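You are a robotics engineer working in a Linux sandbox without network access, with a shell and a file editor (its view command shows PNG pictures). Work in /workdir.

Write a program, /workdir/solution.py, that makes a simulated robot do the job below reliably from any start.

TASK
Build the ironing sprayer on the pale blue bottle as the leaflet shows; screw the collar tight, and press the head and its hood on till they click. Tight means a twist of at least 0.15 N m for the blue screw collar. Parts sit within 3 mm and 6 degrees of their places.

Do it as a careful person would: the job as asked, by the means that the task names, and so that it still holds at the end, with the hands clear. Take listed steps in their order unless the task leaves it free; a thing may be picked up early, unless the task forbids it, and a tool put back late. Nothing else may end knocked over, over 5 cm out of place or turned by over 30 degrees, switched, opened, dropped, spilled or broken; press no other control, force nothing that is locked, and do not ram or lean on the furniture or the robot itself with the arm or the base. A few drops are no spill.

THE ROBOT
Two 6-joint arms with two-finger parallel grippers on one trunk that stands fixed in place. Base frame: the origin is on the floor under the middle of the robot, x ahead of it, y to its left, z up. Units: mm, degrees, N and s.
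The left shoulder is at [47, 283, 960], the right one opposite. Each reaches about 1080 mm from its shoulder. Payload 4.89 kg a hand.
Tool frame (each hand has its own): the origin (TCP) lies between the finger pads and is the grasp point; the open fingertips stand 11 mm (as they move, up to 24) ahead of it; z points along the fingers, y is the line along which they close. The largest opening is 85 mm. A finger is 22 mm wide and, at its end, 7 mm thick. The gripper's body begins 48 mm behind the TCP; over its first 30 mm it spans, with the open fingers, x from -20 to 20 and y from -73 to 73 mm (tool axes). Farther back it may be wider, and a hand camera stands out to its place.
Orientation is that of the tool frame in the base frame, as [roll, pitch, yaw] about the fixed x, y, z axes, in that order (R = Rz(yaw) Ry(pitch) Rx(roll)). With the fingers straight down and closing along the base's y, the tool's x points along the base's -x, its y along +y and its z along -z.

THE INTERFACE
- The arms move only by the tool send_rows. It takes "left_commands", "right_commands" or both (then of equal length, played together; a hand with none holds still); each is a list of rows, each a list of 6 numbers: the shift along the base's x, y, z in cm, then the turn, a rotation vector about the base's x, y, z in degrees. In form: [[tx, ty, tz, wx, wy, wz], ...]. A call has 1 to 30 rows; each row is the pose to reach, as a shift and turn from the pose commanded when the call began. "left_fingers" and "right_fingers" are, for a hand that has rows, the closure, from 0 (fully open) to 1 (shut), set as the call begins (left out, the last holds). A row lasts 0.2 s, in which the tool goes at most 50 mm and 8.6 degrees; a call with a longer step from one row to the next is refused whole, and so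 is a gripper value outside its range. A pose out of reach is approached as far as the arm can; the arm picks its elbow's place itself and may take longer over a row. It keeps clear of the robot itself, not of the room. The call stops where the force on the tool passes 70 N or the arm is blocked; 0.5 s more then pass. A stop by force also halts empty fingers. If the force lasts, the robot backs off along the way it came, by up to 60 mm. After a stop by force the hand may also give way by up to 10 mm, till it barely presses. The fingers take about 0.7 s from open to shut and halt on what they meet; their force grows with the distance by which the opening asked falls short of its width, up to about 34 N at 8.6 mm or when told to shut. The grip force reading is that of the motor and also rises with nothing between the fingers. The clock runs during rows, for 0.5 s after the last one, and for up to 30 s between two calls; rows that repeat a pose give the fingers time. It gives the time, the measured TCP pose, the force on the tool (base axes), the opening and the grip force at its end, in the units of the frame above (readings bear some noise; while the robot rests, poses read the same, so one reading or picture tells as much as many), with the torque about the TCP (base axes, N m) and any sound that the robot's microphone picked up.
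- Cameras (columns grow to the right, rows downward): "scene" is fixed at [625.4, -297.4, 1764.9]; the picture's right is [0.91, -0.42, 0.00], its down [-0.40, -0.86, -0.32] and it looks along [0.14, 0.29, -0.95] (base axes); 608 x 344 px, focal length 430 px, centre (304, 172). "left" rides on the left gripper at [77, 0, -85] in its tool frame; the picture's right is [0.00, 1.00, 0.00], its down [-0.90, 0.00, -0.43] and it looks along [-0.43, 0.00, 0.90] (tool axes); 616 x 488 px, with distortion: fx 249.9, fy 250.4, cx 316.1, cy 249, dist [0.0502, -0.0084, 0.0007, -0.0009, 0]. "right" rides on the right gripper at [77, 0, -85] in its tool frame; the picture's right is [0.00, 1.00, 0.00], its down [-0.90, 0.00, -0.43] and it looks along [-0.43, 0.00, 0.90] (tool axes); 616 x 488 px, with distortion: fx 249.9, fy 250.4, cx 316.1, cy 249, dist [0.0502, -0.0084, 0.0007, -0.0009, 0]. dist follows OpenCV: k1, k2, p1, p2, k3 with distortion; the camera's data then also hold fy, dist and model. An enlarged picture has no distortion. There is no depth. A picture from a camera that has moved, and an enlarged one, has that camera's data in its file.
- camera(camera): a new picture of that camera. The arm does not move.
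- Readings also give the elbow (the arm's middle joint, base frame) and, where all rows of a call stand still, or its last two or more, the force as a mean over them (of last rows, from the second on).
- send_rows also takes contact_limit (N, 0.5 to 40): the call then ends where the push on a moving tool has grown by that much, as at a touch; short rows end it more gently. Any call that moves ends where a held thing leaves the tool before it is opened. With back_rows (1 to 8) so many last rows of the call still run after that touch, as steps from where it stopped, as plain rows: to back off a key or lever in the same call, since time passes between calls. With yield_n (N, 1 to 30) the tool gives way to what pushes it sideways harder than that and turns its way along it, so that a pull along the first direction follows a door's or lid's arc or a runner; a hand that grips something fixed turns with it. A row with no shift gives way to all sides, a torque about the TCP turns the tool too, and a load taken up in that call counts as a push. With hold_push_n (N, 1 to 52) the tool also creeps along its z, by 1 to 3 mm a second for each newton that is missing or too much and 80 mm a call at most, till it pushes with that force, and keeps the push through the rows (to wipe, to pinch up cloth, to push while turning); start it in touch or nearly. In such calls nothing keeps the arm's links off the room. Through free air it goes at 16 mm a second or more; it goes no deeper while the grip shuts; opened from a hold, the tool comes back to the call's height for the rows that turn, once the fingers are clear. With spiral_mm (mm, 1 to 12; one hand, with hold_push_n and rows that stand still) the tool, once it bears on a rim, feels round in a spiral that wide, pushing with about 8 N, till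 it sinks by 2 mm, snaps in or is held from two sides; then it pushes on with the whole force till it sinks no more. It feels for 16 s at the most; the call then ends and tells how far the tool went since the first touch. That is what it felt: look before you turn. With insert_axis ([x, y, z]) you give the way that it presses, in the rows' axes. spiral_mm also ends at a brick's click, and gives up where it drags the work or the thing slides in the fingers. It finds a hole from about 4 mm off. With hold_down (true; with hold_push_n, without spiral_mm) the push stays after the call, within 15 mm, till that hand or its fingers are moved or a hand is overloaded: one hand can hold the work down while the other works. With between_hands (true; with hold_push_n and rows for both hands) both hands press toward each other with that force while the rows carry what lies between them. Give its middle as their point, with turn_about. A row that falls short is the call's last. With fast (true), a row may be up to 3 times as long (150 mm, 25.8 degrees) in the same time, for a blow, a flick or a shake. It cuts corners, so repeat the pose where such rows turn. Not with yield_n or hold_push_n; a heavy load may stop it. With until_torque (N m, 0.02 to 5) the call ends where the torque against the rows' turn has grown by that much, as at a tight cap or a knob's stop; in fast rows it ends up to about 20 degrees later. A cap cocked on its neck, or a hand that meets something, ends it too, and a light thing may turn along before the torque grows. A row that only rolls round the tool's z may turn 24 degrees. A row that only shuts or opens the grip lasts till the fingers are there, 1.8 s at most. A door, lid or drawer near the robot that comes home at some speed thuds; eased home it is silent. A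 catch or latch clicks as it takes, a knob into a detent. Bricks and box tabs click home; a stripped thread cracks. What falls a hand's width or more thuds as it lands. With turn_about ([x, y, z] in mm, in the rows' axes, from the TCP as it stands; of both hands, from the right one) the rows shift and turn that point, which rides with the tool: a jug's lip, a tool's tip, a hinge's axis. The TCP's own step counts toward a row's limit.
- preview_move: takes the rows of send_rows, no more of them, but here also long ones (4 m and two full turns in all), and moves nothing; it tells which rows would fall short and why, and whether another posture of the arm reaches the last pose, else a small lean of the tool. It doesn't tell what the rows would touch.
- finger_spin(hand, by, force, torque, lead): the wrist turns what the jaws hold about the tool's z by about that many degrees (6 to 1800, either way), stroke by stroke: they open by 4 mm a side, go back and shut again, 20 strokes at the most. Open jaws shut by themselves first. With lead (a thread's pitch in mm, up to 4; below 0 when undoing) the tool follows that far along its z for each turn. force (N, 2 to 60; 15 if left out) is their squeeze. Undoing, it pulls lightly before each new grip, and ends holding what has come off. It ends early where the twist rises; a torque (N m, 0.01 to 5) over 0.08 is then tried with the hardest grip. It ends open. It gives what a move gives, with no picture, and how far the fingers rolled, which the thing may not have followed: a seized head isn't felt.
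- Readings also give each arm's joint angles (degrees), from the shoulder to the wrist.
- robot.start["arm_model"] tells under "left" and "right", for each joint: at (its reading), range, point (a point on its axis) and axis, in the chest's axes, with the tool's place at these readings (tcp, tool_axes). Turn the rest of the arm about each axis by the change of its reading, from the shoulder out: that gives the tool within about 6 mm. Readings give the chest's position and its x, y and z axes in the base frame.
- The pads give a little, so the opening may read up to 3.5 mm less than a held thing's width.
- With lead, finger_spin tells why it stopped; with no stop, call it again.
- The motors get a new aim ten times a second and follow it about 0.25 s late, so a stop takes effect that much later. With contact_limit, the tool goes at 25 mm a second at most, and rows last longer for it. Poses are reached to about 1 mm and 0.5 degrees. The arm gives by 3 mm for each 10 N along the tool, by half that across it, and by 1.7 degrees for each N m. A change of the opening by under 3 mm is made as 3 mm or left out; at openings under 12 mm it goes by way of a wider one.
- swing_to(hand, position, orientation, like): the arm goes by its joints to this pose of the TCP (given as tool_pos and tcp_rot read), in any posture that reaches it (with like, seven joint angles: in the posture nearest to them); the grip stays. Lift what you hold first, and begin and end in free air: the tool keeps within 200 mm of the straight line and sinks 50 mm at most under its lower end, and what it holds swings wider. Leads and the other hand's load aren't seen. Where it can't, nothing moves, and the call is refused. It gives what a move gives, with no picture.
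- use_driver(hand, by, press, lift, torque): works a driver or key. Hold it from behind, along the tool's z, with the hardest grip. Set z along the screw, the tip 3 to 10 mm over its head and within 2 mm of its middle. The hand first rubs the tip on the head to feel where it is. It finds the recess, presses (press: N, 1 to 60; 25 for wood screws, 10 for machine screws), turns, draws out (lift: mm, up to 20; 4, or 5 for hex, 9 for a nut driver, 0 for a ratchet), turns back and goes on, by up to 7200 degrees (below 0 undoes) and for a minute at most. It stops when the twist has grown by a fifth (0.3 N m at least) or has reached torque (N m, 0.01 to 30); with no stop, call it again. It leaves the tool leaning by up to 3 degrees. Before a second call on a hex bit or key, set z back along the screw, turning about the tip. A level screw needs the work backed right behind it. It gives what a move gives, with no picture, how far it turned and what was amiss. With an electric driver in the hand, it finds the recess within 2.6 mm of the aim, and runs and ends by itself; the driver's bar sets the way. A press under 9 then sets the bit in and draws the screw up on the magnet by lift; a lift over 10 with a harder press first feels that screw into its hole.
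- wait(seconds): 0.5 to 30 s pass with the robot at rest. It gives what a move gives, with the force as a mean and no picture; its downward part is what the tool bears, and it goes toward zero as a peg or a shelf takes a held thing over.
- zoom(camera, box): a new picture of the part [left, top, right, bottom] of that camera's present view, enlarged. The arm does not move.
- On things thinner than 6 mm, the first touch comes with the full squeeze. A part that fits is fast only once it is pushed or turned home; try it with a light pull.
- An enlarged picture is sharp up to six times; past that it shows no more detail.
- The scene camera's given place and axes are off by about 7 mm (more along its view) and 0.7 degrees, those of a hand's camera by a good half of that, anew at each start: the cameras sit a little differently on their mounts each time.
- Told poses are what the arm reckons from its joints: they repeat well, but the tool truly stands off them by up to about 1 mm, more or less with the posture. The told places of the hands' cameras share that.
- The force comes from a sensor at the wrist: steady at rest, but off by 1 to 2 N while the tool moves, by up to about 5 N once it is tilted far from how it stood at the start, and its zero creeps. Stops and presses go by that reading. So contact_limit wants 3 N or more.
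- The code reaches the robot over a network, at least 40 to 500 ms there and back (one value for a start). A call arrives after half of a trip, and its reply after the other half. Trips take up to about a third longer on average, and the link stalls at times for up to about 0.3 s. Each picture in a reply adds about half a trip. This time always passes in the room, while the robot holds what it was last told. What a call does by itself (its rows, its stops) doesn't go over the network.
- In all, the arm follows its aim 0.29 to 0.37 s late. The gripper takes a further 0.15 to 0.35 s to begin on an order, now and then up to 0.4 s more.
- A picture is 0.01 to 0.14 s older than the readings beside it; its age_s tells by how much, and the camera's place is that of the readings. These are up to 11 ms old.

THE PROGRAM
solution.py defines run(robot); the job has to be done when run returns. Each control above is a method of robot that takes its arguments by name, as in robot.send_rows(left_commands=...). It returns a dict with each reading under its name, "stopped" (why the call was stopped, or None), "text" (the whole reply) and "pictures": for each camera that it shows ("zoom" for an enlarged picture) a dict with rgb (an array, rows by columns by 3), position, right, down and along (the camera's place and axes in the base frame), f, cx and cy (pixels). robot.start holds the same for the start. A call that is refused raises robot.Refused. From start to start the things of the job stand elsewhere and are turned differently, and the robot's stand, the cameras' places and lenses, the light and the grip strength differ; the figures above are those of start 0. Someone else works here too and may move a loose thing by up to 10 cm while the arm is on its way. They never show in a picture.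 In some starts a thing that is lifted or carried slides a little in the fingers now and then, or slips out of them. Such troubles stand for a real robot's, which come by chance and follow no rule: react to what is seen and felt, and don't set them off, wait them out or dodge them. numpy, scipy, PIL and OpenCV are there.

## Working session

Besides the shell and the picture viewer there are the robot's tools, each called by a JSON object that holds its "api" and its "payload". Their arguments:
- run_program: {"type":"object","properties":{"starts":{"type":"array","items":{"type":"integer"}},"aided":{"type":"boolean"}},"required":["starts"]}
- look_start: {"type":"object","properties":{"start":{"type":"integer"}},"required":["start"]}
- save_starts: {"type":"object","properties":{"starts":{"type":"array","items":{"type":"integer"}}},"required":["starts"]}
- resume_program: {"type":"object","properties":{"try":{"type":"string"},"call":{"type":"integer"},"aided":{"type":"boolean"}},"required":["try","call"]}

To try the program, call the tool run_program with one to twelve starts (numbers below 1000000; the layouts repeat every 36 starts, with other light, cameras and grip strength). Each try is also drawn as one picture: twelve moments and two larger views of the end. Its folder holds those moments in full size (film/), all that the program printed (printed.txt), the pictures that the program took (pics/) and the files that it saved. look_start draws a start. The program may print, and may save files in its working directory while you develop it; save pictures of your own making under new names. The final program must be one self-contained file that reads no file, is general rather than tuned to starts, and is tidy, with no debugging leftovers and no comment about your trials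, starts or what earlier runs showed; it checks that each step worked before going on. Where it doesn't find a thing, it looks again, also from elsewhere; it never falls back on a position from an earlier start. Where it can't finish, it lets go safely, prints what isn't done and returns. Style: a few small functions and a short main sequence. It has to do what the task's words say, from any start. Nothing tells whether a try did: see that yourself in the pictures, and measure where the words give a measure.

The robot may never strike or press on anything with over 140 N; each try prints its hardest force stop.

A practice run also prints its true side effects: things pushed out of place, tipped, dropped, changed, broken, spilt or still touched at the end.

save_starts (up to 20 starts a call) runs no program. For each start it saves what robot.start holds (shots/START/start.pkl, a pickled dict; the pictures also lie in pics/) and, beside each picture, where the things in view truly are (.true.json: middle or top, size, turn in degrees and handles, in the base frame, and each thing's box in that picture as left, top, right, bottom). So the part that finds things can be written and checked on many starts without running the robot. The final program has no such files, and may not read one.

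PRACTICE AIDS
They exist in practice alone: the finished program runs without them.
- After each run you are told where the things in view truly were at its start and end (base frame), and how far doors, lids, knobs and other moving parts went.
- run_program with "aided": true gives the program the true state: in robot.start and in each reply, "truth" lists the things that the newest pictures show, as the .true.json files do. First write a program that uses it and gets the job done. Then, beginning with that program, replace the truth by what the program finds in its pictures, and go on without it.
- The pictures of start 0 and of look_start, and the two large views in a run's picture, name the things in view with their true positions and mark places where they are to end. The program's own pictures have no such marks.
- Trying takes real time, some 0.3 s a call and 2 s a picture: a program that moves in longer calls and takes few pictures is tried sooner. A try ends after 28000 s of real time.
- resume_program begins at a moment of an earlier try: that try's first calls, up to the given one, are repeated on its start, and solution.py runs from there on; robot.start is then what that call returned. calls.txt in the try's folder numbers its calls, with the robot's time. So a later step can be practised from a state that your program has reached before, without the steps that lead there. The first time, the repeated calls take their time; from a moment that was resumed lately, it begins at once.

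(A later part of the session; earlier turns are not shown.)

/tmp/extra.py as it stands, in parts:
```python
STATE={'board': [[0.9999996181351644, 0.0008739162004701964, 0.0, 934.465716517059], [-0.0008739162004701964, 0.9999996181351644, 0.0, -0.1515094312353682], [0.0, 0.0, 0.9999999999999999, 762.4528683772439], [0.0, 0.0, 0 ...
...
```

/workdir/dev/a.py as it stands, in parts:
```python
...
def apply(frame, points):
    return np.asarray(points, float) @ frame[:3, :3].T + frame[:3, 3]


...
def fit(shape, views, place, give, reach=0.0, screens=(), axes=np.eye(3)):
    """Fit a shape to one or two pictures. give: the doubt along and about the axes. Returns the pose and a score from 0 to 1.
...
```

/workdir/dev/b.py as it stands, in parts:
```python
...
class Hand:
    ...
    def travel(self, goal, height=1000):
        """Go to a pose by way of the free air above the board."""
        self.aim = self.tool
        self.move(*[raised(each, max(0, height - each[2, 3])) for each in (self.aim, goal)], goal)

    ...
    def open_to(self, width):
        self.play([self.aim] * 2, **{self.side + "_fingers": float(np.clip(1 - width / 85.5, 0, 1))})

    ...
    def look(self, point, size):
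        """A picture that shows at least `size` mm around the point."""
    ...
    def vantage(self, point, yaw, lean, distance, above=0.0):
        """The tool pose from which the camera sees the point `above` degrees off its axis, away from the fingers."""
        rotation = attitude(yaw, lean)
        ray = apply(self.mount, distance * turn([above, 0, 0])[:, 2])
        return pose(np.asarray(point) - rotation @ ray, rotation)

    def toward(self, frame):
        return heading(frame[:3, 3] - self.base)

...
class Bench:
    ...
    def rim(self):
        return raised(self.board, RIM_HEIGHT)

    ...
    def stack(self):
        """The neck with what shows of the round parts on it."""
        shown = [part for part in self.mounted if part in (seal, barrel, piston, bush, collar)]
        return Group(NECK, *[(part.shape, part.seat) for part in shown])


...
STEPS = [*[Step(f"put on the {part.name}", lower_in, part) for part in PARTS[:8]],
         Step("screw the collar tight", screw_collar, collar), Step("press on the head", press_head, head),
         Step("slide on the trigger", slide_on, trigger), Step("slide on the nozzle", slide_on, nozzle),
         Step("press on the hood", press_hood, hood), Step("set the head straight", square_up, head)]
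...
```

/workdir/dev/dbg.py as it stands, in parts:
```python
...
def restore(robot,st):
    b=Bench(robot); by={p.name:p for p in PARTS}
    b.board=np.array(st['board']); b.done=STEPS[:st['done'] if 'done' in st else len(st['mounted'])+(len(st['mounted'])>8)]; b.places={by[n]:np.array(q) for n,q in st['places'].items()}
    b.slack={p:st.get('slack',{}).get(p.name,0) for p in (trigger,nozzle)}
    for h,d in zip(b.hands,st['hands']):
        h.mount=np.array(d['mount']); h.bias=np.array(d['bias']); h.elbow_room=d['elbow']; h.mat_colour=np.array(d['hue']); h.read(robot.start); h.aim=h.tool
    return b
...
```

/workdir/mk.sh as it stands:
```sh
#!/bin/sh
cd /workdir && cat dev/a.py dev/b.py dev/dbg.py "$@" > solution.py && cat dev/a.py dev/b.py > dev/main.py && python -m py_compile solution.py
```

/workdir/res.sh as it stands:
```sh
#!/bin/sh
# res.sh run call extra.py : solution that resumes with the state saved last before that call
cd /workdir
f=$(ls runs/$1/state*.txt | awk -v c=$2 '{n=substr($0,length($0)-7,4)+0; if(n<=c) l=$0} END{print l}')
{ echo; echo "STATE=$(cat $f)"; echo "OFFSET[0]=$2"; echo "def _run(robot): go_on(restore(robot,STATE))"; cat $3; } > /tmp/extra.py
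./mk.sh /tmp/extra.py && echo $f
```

```bash
cd /workdir && ls runs/029_start0 | grep -v '^f[0-9]' | tr '\n' ' '; awk '($1>=82 && $1<=87)||($1>=290 && $1<=295)' runs/029_start0/trace.txt | cut -c1-160; grep -n -B6 -A8 'c86:\|c294:' runs/029_start0/log.txt | cut -c1-170 | grep -v survey | head -40; echo; for d in runs/036_start0 runs/036_start12 runs/036_start33 runs/031_start29 runs/029_start8 runs/030_start8; do echo $d; python - $d <<'E'
import sys,re
prev={}
for l in open(sys.argv[1]+'/trace.txt'):
    m=re.match(r'(\d+) (\S+) (\w+) n=(\d+).* w=([\d.]+) g=([\d.]+)',l)
    c,fn,side,n,w,g=m.groups(); w=float(w); g=float(g)
    if side in prev and prev[side][1]>4 and not fn.startswith('open_to') and abs(w-prev[side][0])>0.35: print('  ',c,fn,side,n,prev[side],w,g)
    prev[side]=(w,g)
E
done
```

```text
calls.txt film film.png log.txt pics printed.txt solution.py state0434.txt survey01.jpg survey01.pkl survey02.jpg survey02.pkl survey03.jpg survey03.pkl survey04.jpg survey04.pkl survey05.jpg survey05.pkl survey06.jpg survey06.pkl survey07.jpg survey07.pkl survey08.jpg survey08.pkl survey09.jpg survey09.pkl survey10.jpg survey10.pkl survey11.jpg survey11.pkl survey12.jpg survey12.pkl survey13.jpg survey13.pkl survey14.jpg survey14.pkl survey15.jpg survey15.pkl survey16.jpg survey16.pkl survey17.jpg survey17.pkl survey18.jpg survey18.pkl survey19.jpg survey19.pkl survey20.jpg survey20.pkl survey21.jpg survey21.pkl survey22.jpg survey22.pkl survey23.jpg survey23.pkl survey24.jpg survey24.pkl survey25.jpg survey25.pkl survey26.jpg survey26.pkl survey27.jpg survey27.pkl survey28.jpg survey28.pkl survey29.jpg survey29.pkl survey30.jpg survey30.pkl survey31.jpg survey31.pkl trace.txt 82 move<settle left n=2 [634.7, 79.5, 833.2] [-179.9, -34.9, -36.1] F=[-0.5, 1.7, -0.8] T=[-0.23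, -0.08, -0.11] w=36.8 g=0.1
83 settle<take left n=2 [635.1, 80.4, 832.3] [-179.9, -34.9, -36.1] F=[-0.6, 1.6, -0.5] T=[-0.21, -0.07, -0.09] w=36.8 g=0.1
84 settle<take left n=2 [635.6, 79.1, 833.3] [-179.9, -34.9, -36.1] F=[-0.3, 1.7, -0.9] T=[-0.26, -0.08, -0.13] w=36.8 g=0.1
85 open_to<take left n=2 [635.6, 79.1, 833.3] [-179.9, -34.9, -36.1] F=[-0.3, 1.6, -0.8] T=[-0.24, -0.05, -0.12] w=27.3 g=6.0
86 move<take left n=5 [635.1, 79.2, 877.9] [-179.9, -34.9, -36.1] F=[-0.4, 1.7, -1.3] T=[-0.27, -0.12, -0.12] w=24.9 g=0.1
87 move<run left n=2 [635.1, 79.4, 907.7] [-179.9, -34.9, -36.1] F=[-0.4, 1.5, -0.7] T=[-0.21, -0.06, -0.11] w=24.9 g=0.2
290 move<settle right n=2 [790.4, -347.7, 792.3] [179.8, -35.0, 12.2] F=[0.0, 0.6, 2.1] T=[-0.09, 0.26, -0.07] w=44.4 g=0.1
291 settle<take right n=2 [790.4, -347.7, 792.3] [179.8, -35.0, 12.2] F=[0.0, 0.8, 2.1] T=[-0.11, 0.28, -0.07] w=44.4 g=0.1
292 settle<take right n=2 [791.0, -346.9, 792.3] [-179.8, -34.6, 12.0] F=[0.1, 0.5, 1.8] T=[-0.06, 0.24, -0.05] w=44.4 g=0.0
293 open_to<take right n=2 [791.0, -346.9, 792.3] [-179.8, -34.6, 12.0] F=[0.2, 0.5, 1.9] T=[-0.06, 0.26, -0.05] w=35.1 g=8.4
294 move<take right n=5 [790.8, -346.8, 837.4] [-179.8, -34.6, 12.0] F=[0.5, 0.8, 1.3] T=[-0.1, 0.24, -0.08] w=32.5 g=0.1
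295 move<run left n=2 [459.4, 350.2, 1139.8] [180.0, 14.9, 139.8] F=[-0.5, 1.0, -0.4] T=[-0.15, -0.06, -0.05] w=17.7 g=0.0
13-   T black neck seal [835.0, 0.0, 885.0] -75.0 0 [881.0, 890.0]
14-== lower_in barrel c69 87s
16-  grip barrel ('left', [0], 144, 'room', 8)
17-  f005_BARREL take c77: [640.4   75.95 761.49] d=[0.39 0.43 0.  ] up=[0. 0.] yaw=0.1 s=0.94
18-  [86 send_rows t=156.8] stopped in row 5 (left hand): the held thing left the tool; the commanded pose is now the measured one
19:!! lower_in c86: stopped in row 5 (left hand): the held thing left the tool; the commanded pose is now the measured one
20-== lower_in barrel c91 118s
22-  grip barrel ('left', [0], 144, 'room', 8)
23-  f006_BARREL take c97: [637.46  79.1  761.49] d=[-5.72 -0.66  0.  ] up=[0. 0.] yaw=0.1 s=0.09
24-!! lower_in c97: the barrel is not where it was seen
25-== lower_in barrel c102 135s
27-  grip barrel ('left', [0], 138, 'room', 8)
--
81-   T yellow guide bush [835.0, 0.0, 892.0] -100.0 0 [888.0, 896.0]
82-== lower_in collar c276 429s
84-  grip collar ('right', [0], -168, 'room', 8)
85-  f034_COLLAR take c284: [ 796.5  -347.13  761.49] d=[1.29 0.85 0.  ] up=[0. 0.] yaw=0.1 s=0.95
86-  [294 send_rows t=541.9] stopped in row 5 (right hand): the held thing left the tool; the commanded pose is now the measured one
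87:!! lower_in c294: stopped in row 5 (right hand): the held thing left the tool; the commanded pose is now the measured one
88-== lower_in collar c299 469s
90-  grip collar ('right', [0], -168, 'room', 8)
91-  f035_COLLAR take c305: [ 795.91 -351.21  761.49] d=[1.44 0.62 0.  ] up=[0. 0.] yaw=0.1 s=0.92
92-  f036_grp find_axis c316: [834.65  -1.24 885.99] d=[ 0.25 -0.14  0.  ] up=[0. 0.] yaw=0.1 s=0.69
93-  f037_COLLAR measure_held c318: [802.81 -21.21 932.41] d=[ 0.15  0.66 -0.37] up=[2.8  0.38] yaw=33.2 s=0.75
94-  [321 send_rows t=597.8] stopped in row 16 (right hand): contact
95-  f038_COLLAR seen_seated c325: [834.39  -1.81 885.11] d=[-0.01 -0.7  -0.88] up=[1.89 0.05] yaw=0.1 s=0.74

runs/036_start0
runs/036_start12
runs/036_start33
   182 move<travel left 17 (12.8, 14.0) 12.3 13.7
   369 screw_collar<g left 21 (35.6, 26.3) 34.8 24.3
   602 move<bring_to_head right 8 (25.3, 26.2) 24.9 26.0
runs/031_start29
   207 move<travel right 11 (12.8, 10.3) 12.3 9.9
   408 screw_collar<g right 21 (35.6, 27.8) 34.8 26.6
   667 move<travel right 17 (16.1, 28.8) 20.5 28.5
   670 move<travel right 11 (20.5, 28.5) 17.2 20.5
   673 move<travel right 11 (17.2, 20.5) 16.1 28.4
runs/029_start8
   266 move<travel right 22 (36.0, 12.4) 34.8 9.8
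   358 move<screw_collar left 14 (35.7, 25.6) 35.1 19.7
   377 move<screw_collar left 14 (35.7, 25.4) 33.6 16.9
runs/030_start8
   11 move<go_on left 2 (35.7, 31.9) 35.1 30.1
   16 move<go_on left 2 (35.1, 29.8) 35.7 31.5
   18 move<go_on left 2 (35.7, 30.9) 35.1 29.0
   22 move<go_on left 2 (34.5, 27.6) 33.3 18.8
   23 move<go_on left 2 (33.3, 18.8) 32.1 15.6
   24 move<go_on left 2 (32.1, 15.6) 31.2 13.4
   26 move<go_on left 2 (30.9, 12.1) 29.7 6.1
```

```bash
cd /workdir && cp dev/b.py dev/b_v2.py && cp dev/a.py dev/a_v2.py && cat > dev/x1.py <<'E'
def _run(robot):
    b=restore(robot,STATE)
    def bore(name):
        h=b.left; h.open_to(60); h.travel(h.vantage(b.rim[:3,3],h.toward(b.rim)+175*h.sign,35,165,-10))
        v=h.look(apply(b.rim,[0,0,-20]),18)
        for p in (tube,ball,spring): fit(p.shape,[v],b.rim@p.seat,[1,1,1,0,0,0],2,[(b.stack(),b.rim)])
    bore('barrel')
    for step in STEPS[2:5]:
        step.action(b,step.part); b.done.append(step); bore(step.part.name)
E
ls runs/036_start33/state*; ./res.sh 036_start33 $(ls runs/036_start33/state* | sed -n 3p | sed 's/.*state0*//;s/.txt//') dev/x1.py
```

```text
runs/036_start33/state0038.txt
runs/036_start33/state0069.txt
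runs/036_start33/state0099.txt
runs/036_start33/state0132.txt
runs/036_start33/state0162.txt
runs/036_start33/state0195.txt
runs/036_start33/state0228.txt
runs/036_start33/state0259.txt
runs/036_start33/state0290.txt
runs/036_start33/state0374.txt
runs/036_start33/state0402.txt
runs/036_start33/state0459.txt
runs/036_start33/state0514.txt
runs/036_start33/state0566.txt
runs/036_start33/state0615.txt
runs/036_start33/state0099.txt
```

```bash
cd /workdir && ls dev && wc -l dev/a.py dev/b.py dev/dbg.py && cat dev/a.py
```

```text
a.py
a_v1.py
a_v2.py
b.py
b_v1.py
b_v2.py
base.py
core.py
core_v1.py
dbg.py
debug.py
dry.py
e0.py
e1.py
e2.py
exp.py
main.py
mont.py
n1.py
r1.py
r2.py
r3.py
r4.py
s1.py
t1.py
t2.py
t3.py
t4.py
t5.py
t6.py
t7.py
u1.py
u2.py
v1.py
v2.py
views_head.pkl
views_hood.pkl
w.py
x1.py
x_survey.py
  344 dev/a.py
  975 dev/b.py
  121 dev/dbg.py
 1440 total
"""Build the ironing sprayer. Lengths are in mm, angles in degrees, poses are 4 x 4 matrices."""
from collections import Counter, namedtuple
from functools import lru_cache
from itertools import product

import cv2
import numpy as np
from scipy.ndimage import map_coordinates
from scipy.optimize import least_squares
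from scipy.spatial import ConvexHull
from scipy.spatial.transform import Rotation


class Trouble(Exception):
    """A step did not come out as it should."""


# ---------------------------------------------------------------- poses

def pose(position=(0, 0, 0), rotation=None):
    result = np.eye(4)
    result[:3, 3] = position
    if rotation is not None:
        result[:3, :3] = rotation
    return result


def turn(vector):
    return Rotation.from_rotvec(vector, degrees=True).as_matrix()


def turn_vector(rotation):
    return Rotation.from_matrix(rotation).as_rotvec(degrees=True)


def spin(yaw):
    return turn([0, 0, yaw])


def tipped(pitch, roll=0.0):
    return pose(rotation=turn([roll, pitch, 0]))


def attitude(yaw, lean=0.0):
    """Fingers down; a positive lean swings the camera up over the fingertips."""
    return spin(yaw) @ turn([0, lean, 0]) @ np.diag([-1.0, 1.0, -1.0])


def apply(frame, points):
    return np.asarray(points, float) @ frame[:3, :3].T + frame[:3, 3]


def shifted(frame, shift):
    return pose(frame[:3, 3] + shift, frame[:3, :3])


def raised(frame, height):
    return shifted(frame, [0, 0, height])


def nudged(frame, change):
    """The frame shifted by change[:3] and turned about its origin by change[3:]."""
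    return pose(frame[:3, 3] + change[:3], turn(change[3:]) @ frame[:3, :3])


def wrap(angle):
    return (angle + 180) % 360 - 180


def heading(vector):
    return np.degrees(np.arctan2(vector[1], vector[0]))


def tilt(frame):
    return np.degrees(np.arccos(np.clip(frame[2, 2], -1, 1)))


inv = np.linalg.inv
norm = np.linalg.norm


# ---------------------------------------------------------------- shapes

def line(start, end, spacing=0.8):
    start, end = np.array(start, float), np.array(end, float)
    count = int(np.clip(norm(end - start) / spacing, 2, 40))
    points = start + np.outer((np.arange(count) + 0.5) / count, end - start)
    return np.c_[points, np.tile((end - start) / norm(end - start), (count, 1))]


def ring(radius, height):
    a = np.linspace(0, 2 * np.pi, int(30 + 4 * radius), endpoint=False)
    return np.c_[radius * np.cos(a), radius * np.sin(a), height + 0 * a, -np.sin(a), np.cos(a), 0 * a]


class Lathe:
    """A round body: rows of (height, inner radius, outer radius), and its edges worth fitting."""

    def __init__(self, rows, rings, walls=()):
        self.rows, self.walls = np.array(rows, float), walls
        self.rings = [ring(*each) for each in rings]

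    def edges(self, eye):
        sides = []
        for radius, low, high in self.walls:
            if norm(eye[:2]) > max(3 * radius, 0.3 * abs(eye[2])):
                for sign in (1, -1):
                    x, y, _ = spin(heading(eye) + sign * np.degrees(np.arccos(radius / norm(eye[:2]))))[:, 0] * radius
                    sides.append(line([x, y, low], [x, y, high]))
        return np.vstack(self.rings + sides)

    def holds(self, points):
        radius, z = norm(points[..., :2], axis=-1), points[..., 2]
        heights, inner, outer = self.rows.T
        return ((z > heights[0]) & (z < heights[-1] - 0.1)
                & (radius > np.interp(z, heights, inner) + 0.1) & (radius < np.interp(z, heights, outer) - 0.1))


class Ball:
    def __init__(self, radius):
        self.radius = radius

    def edges(self, eye):
        facing = Rotation.align_vectors([eye - [0, 0, self.radius]], [[0, 0, 1]])[0].as_matrix()
        outline = ring(self.radius, 0)
        return np.c_[outline[:, :3] @ facing.T + [0, 0, self.radius], outline[:, 3:] @ facing.T]

    def holds(self, points):
        return norm(points - [0, 0, self.radius], axis=-1) < self.radius - 0.2


class Hull:
    """A convex body along x: rows of (x, bottom, top, half width), grown all round by its edges' radius."""

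    def __init__(self, rows, radius=0.0):
        corners = np.array([[x, side * half, z] for x, low, high, half in rows for side in (1, -1) for z in (low, high)])
        rounding = np.array([turn([0, up, 0])[:, 0] @ spin(yaw) for up in range(-90, 91, 30) for yaw in range(0, 360, 30)])
        hull = ConvexHull((corners[:, None] + radius * rounding).reshape(-1, 3) if radius else corners)
        self.faces, self.low, self.high = np.unique(hull.equations.round(6), axis=0), hull.min_bound, hull.max_bound
        ridges = [(hull.points[np.delete(hull.simplices[face], k)], hull.equations[[face, beside]])
                  for face, others in enumerate(hull.neighbors) for k, beside in enumerate(others) if face < beside]
        self.ridges = [(line(*ends), faces) for ends, faces in ridges if norm(ends[0] - ends[1]) > 2.5]

    def edges(self, eye):
        return np.vstack([points for points, faces in self.ridges if np.prod(faces @ [*eye, 1]) < 0])

    def holds(self, points):
        inside = ((points > self.low) & (points < self.high)).all(axis=-1)
        near = points[inside]
        inside[inside] = np.all([near @ face[:3] + face[3] < -0.1 for face in self.faces], axis=0)
        return inside


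class Marks:
    """Lines on a body's flat face, which looks along z."""

    def __init__(self, *lines):
        self.lines = np.vstack(lines)

    def edges(self, eye):
        return self.lines if eye[2] > 0.2 * norm(eye) else self.lines[:0]

    def holds(self, points):
        return np.zeros(points.shape[:-1], bool)


class Group:
    """Shapes fixed to each other, each with its pose in the group."""

    def __init__(self, *members):
        self.members = [member if isinstance(member, tuple) else (member, pose()) for member in members]

    def edges(self, eye):
        found = [(shape.edges(apply(inv(place), eye)), place) for shape, place in self.members]
        return np.vstack([np.c_[apply(place, e[:, :3]), e[:, 3:] @ place[:3, :3].T] for e, place in found])

    def holds(self, points):
        return np.any([shape.holds(apply(inv(place), points)) for shape, place in self.members], axis=0)


def block(x0, x1, half, z0, z1, radius=0.0):
    return Hull([(x, z0 + radius, z1 - radius, half - radius) for x in (x0 + radius, x1 - radius)], radius)


NECK = Lathe([(-22, 11.5, 13.85), (0, 11.5, 13.85)], [(11.5, 0), (13.85, 0)])
SEAL = Lathe([(0, 9.3, 11.2), (6, 9.3, 11.2), (6.1, 9.3, 13.9), (8, 9.3, 13.9), (8.5, 9.8, 13.9), (9, 10.3, 13.4)],
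             [(13.9, 8.5), (13.9, 6.3), (10.3, 9), (11.2, 0)], [(11.2, 0, 6)])
BARREL = Lathe([(0, 3.4, 8.5), (3, 7, 9), (49, 7, 9), (49.1, 7, 13.9), (50.8, 7, 13.9), (51.5, 7.7, 13.9), (52, 8.2, 13.4)],
               [(13.9, 51.5), (13.9, 49.4), (8.2, 52), (7, 50.8), (8.5, 0)], [(9, 4, 48)])
TUBE = Lathe([(0, -1, 2.9), (72.4, -1, 2.9), (73.2, -1, 6.55), (78, 3, 6.55), (79.4, 4, 6.55), (80, 4.5, 6)],
             [(6.55, 79.4), (6.55, 73.3), (4.5, 80), (3.05, 78)], [(2.9, 3, 72), (6.55, 73.5, 79)])
BALL = Ball(4.3)
SPRING = Lathe([(0, 5.3, 6.3), (24, 5.3, 6.3)], [(6.3, 23.3), (5.3, 0.7), (6.3, 0.5)], [(6.3, 0, 24)])
PISTON = Lathe([(0, -1, 5.5), (2, -1, 6.7), (9, -1, 6.7), (9.1, -1, 3.6), (43, -1, 3.6), (46, -1, 2.3)],
               [(6.7, 8.8), (6.7, 2), (2.3, 46), (3.6, 43)], [(3.6, 9, 43), (6.7, 2, 9)])
BUSH = Lathe([(0, 3.9, 6.6), (5, 3.9, 6.6), (5.1, 3.9, 13.9), (7.5, 3.9, 13.9), (8, 4.1, 13.4)],
             [(13.9, 7.5), (13.9, 5.2), (4, 7.9)], [(6.6, 1, 5)])
COLLAR = Lathe([(0, 15, 17.9), (18.5, 15, 17.9), (18.6, 4.9, 17.5), (21, 4.9, 17.5), (21.5, 4.9, 17)],
               [(17.5, 21), (4.9, 21.5), (17.8, 0)], [(17.9, 0, 18)])
NOSE = Hull([(16, 14.5, 21.5, 3.5), (39.7, 14.5, 21.5, 3.5), (41.8, 15.5, 20.5, 2.5)])
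HEAD = Group(block(-20, 16, 9, 9, 27, 2), NOSE, Lathe([(0, -1, 9), (9, -1, 9)], [(9, 0.4)], [(9, 0.5, 8.5)]))
BLADE = [(8, -4.8, 5, 7), (17.5, -3.4, 3.6, 7), (28.5, -1, 4.6, 6.8), (38.5, 3.2, 8.2, 6.6), (46.3, 9.7, 13.4, 6.4)]
TRIGGER = Group(block(-5, 5, 8, -8, 8), *[(Hull(rows), tipped(90)) for rows in zip(BLADE, BLADE[1:])])
SOCKET = Marks(*[line(spin(yaw) @ [half, -half, 0], spin(yaw) @ [half, half, 0], 0.5) for yaw in range(0, 360, 90) for half in (3.7, 4.85)])
NOZZLE = Group(block(0, 18.8, 8, -8, 8), (SOCKET, tipped(-90)), (Marks(ring(3.6, 19.3)), tipped(90)))
HOOD = Hull([(-19.5, 5.9, 15.4, 10.5), (-15.6, 2, 19.8, 10.5), (0.6, 2, 21.4, 10.5), (17.6, 2, 19.7, 10.5)], 2)


# ---------------------------------------------------------------- seeing

CAMERA = pose([76.7, 0, -84.8], np.array([[0, 1, 0], [-0.9039, 0, -0.4278], [-0.4278, 0, 0.9039]]).T)


def fingertip(width):
    """How far the fingertips stand ahead of the TCP at this opening."""
    return np.sqrt(57.5 ** 2 - (width / 2 - 5.5) ** 2) - 33


def finger_shape(width):
    """The fingers and their links, as far as they hide things from a camera (tool frame)."""
    tip = fingertip(width)
    boxes = [(11.3, -0.3, 7.5, tip - 38, tip + 0.3), (8, 7, 14, tip - 38, tip - 3), (20, -3, 30, tip - 90, tip - 33),
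             (20, -width / 2, 0, -90, -48)]
    return Group(*[(block(-x, x, (far - near) / 2, low, high), pose([0, side * (width + near + far) / 2, 0]))
                   for x, near, far, low, high in boxes for side in (1, -1)])


class View:
    """An enlarged (so undistorted) picture with the pose of its camera."""

    def __init__(self, picture, tool, camera, screens):
        self.rgb, self.tool, self.camera, self.screens = picture["rgb"], tool, camera, screens
        self.focal, self.centre = picture["f"], np.array([picture["cx"], picture["cy"]]) - 0.5
        self.image = cv2.GaussianBlur(np.log(self.rgb + np.float32(20)), (0, 0), 1.3)
        self.slope = np.stack(np.gradient(self.image, axis=(1, 0)), axis=-1)
        self.grain = max(float(np.median(norm(self.slope[::4, ::4, :, 0], axis=-1))), 0.002)

    @property
    def eye(self):
        return self.camera[:3, 3]

    def project(self, points):
        seen = apply(inv(self.camera), points)
        return self.centre + self.focal * seen[..., :2] / seen[..., 2:]

    def point(self, pixel, height):
        """Where the ray through a pixel meets the level plane at this height."""
        pixel = (np.asarray(pixel, float) - self.centre) / self.focal
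        ray = np.concatenate([pixel, np.ones_like(pixel[..., :1])], axis=-1) @ self.camera[:3, :3].T
        return self.eye + ray * (height - self.eye[2]) / ray[..., 2:]

    def scale(self, point):
        return self.focal / apply(inv(self.camera), point)[2]

    def outline(self, shape, place, screens=()):
        """The shape's unhidden edge points (its own frame), their pixels and their normals in the picture."""
        edges = shape.edges(apply(inv(place), self.eye))
        points = apply(place, edges[:, :3])
        toward = (self.eye - points) / norm(self.eye - points, axis=1, keepdims=True)
        rays = points[:, None] + toward[:, None] * np.geomspace(0.5, 90, 45)[:, None]
        keep = np.ones(len(points), bool)
        for body, where in [(shape, place), *self.screens, *screens]:
            keep &= ~body.holds(apply(inv(where), rays)).any(axis=1)
        pixels = self.project(points)
        along = self.project(points + 0.01 * edges[:, 3:] @ place[:3, :3].T) - pixels
        keep &= norm(along, axis=1) > 0.002 * self.scale(place[:3, 3])
        normals = along[:, ::-1] * [1, -1] / (norm(along, axis=1, keepdims=True) + 1e-12)
        return edges[keep, :3], pixels[keep], normals[keep]

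    def support(self, pixels, normals, shifts):
        """For each shift of an outline: how much of it then lies on edges of the picture."""
        codes, back = np.unique(np.rint(shifts / 2) @ [1, 1j], return_inverse=True)
        every = len(pixels) // 150 + 1
        spots = np.rint(pixels[::every] + 2 * np.c_[codes.real, codes.imag][:, None]).astype(int)
        spots = np.clip(spots, 0, np.array(self.rgb.shape[1::-1]) - 1)
        across = norm(np.einsum("spck,pk->spc", self.slope[spots[..., 1], spots[..., 0]], normals[::every]), axis=-1)
        return every * (across / (across + 8 * self.grain)).sum(axis=1)[back]

    def nearest_edges(self, pixels, normals, span):
        """For each outline point: the offset of the clearest edge near it, and how much to trust that edge."""
        steps = np.arange(-np.ceil(span) - 1, np.ceil(span) + 1.1, 0.5)
        spots = pixels[:, None] + steps[:, None] * normals[:, None]
        colours = np.stack([map_coordinates(self.image[..., c], [spots[..., 1], spots[..., 0]], order=1, mode="nearest")
                            for c in range(3)], axis=-1)
        slope, steps = norm(colours[:, 2:] - colours[:, :-2], axis=-1), steps[1:-1]
        before, peak, after = slope[:, :-2], slope[:, 1:-1], slope[:, 2:]
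        merit = (peak >= before) * (peak >= after) * peak * np.exp(-0.5 * (steps[1:-1] / span) ** 2)
        at = np.arange(len(pixels)), merit.argmax(axis=1)
        fine = 0.25 * (before - after)[at] / ((before - 2 * peak + after)[at] - 1e-9)
        trust = np.clip((peak[at] / self.grain - 2) / 4, 0, 1) * (merit[at] > 0)
        return steps[1:-1][at[1]] + np.clip(fine, -0.5, 0.5), trust


def matches(shape, place, view, span, screens=()):
    """Edge points of the shape with the picture's edges that they belong to; span is in mm."""
    points, pixels, normals = view.outline(shape, place, screens)
    offsets, trust = view.nearest_edges(pixels, normals, max(2.0, span * view.scale(place[:3, 3])))
    return points, pixels + offsets[:, None] * normals, normals, trust


def misfit(place, view, match):
    points, found, normals, trust = match
    return ((view.project(apply(place, points)) - found) * normals).sum(axis=1) * trust


def best_shift(shape, views, place, ranges, screens):
    """The shift, within the columns of `ranges` either way, that lays the shape best on the pictures' edges."""
    step = 2.5 / max(view.scale(place[:3, 3]) for view in views)
    counts = np.minimum(norm(ranges, axis=0) // step, 40)
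    grid = np.stack(np.meshgrid(*[np.arange(-n, n + 1) / max(n, 1) for n in counts]), axis=-1).reshape(-1, 3)
    shifts, support = grid @ ranges.T, np.zeros(len(grid))
    for view in views:
        points, pixels, normals = view.outline(shape, place, screens)
        if len(points):
            middle = apply(place, points.mean(axis=0))
            support += view.support(pixels, normals, view.project(middle + shifts) - view.project(middle))
    return shifts[np.argmax((support + 1) * (1 - 0.05 * norm(grid, axis=1) ** 2))]


def fit(shape, views, place, give, reach=0.0, screens=(), axes=np.eye(3)):
    """Fit a shape to one or two pictures. give: the doubt along and about the axes. Returns the pose and a score from 0 to 1.
    Two cameras never quite agree across their lines of sight; there the first one is believed."""
    basis = np.kron(np.eye(2), axes) * give
    if reach:
        place = shifted(place, best_shift(shape, views, place, basis[:3, :3] * reach / max(give[:3]), screens))
    basis = basis[:, np.flatnonzero(give)]
    skew = np.cross(views[0].eye - place[:3, 3], views[-1].eye - place[:3, 3])
    skew /= norm(skew) + 1
    values = np.zeros(basis.shape[1] + 1)

    def places(v):
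        return [nudged(shifted(place, k * v[-1] * skew), basis @ v[:-1]) for k in range(len(views))]

    for span in (0.9, 0.5, 0.3, 0.2):
        found = [matches(shape, each, view, span, screens) for each, view in zip(places(values), views)]

        def residuals(v):
            errors = np.concatenate([misfit(*each) for each in zip(places(v), views, found)])
            return np.r_[errors / (1 + (errors / (5 * span)) ** 2) ** 0.4, 3 * v]

        values = least_squares(residuals, values, method="lm", max_nfev=60).x
    good = [match[3] * (abs(misfit(each, view, match)) < max(1.2, 0.25 * view.scale(place[:3, 3])))
            for each, view, match in zip(places(values), views, found)]
    return places(values)[0], float(sum(map(np.sum, good)) / max(sum(map(len, good)), 20))
```

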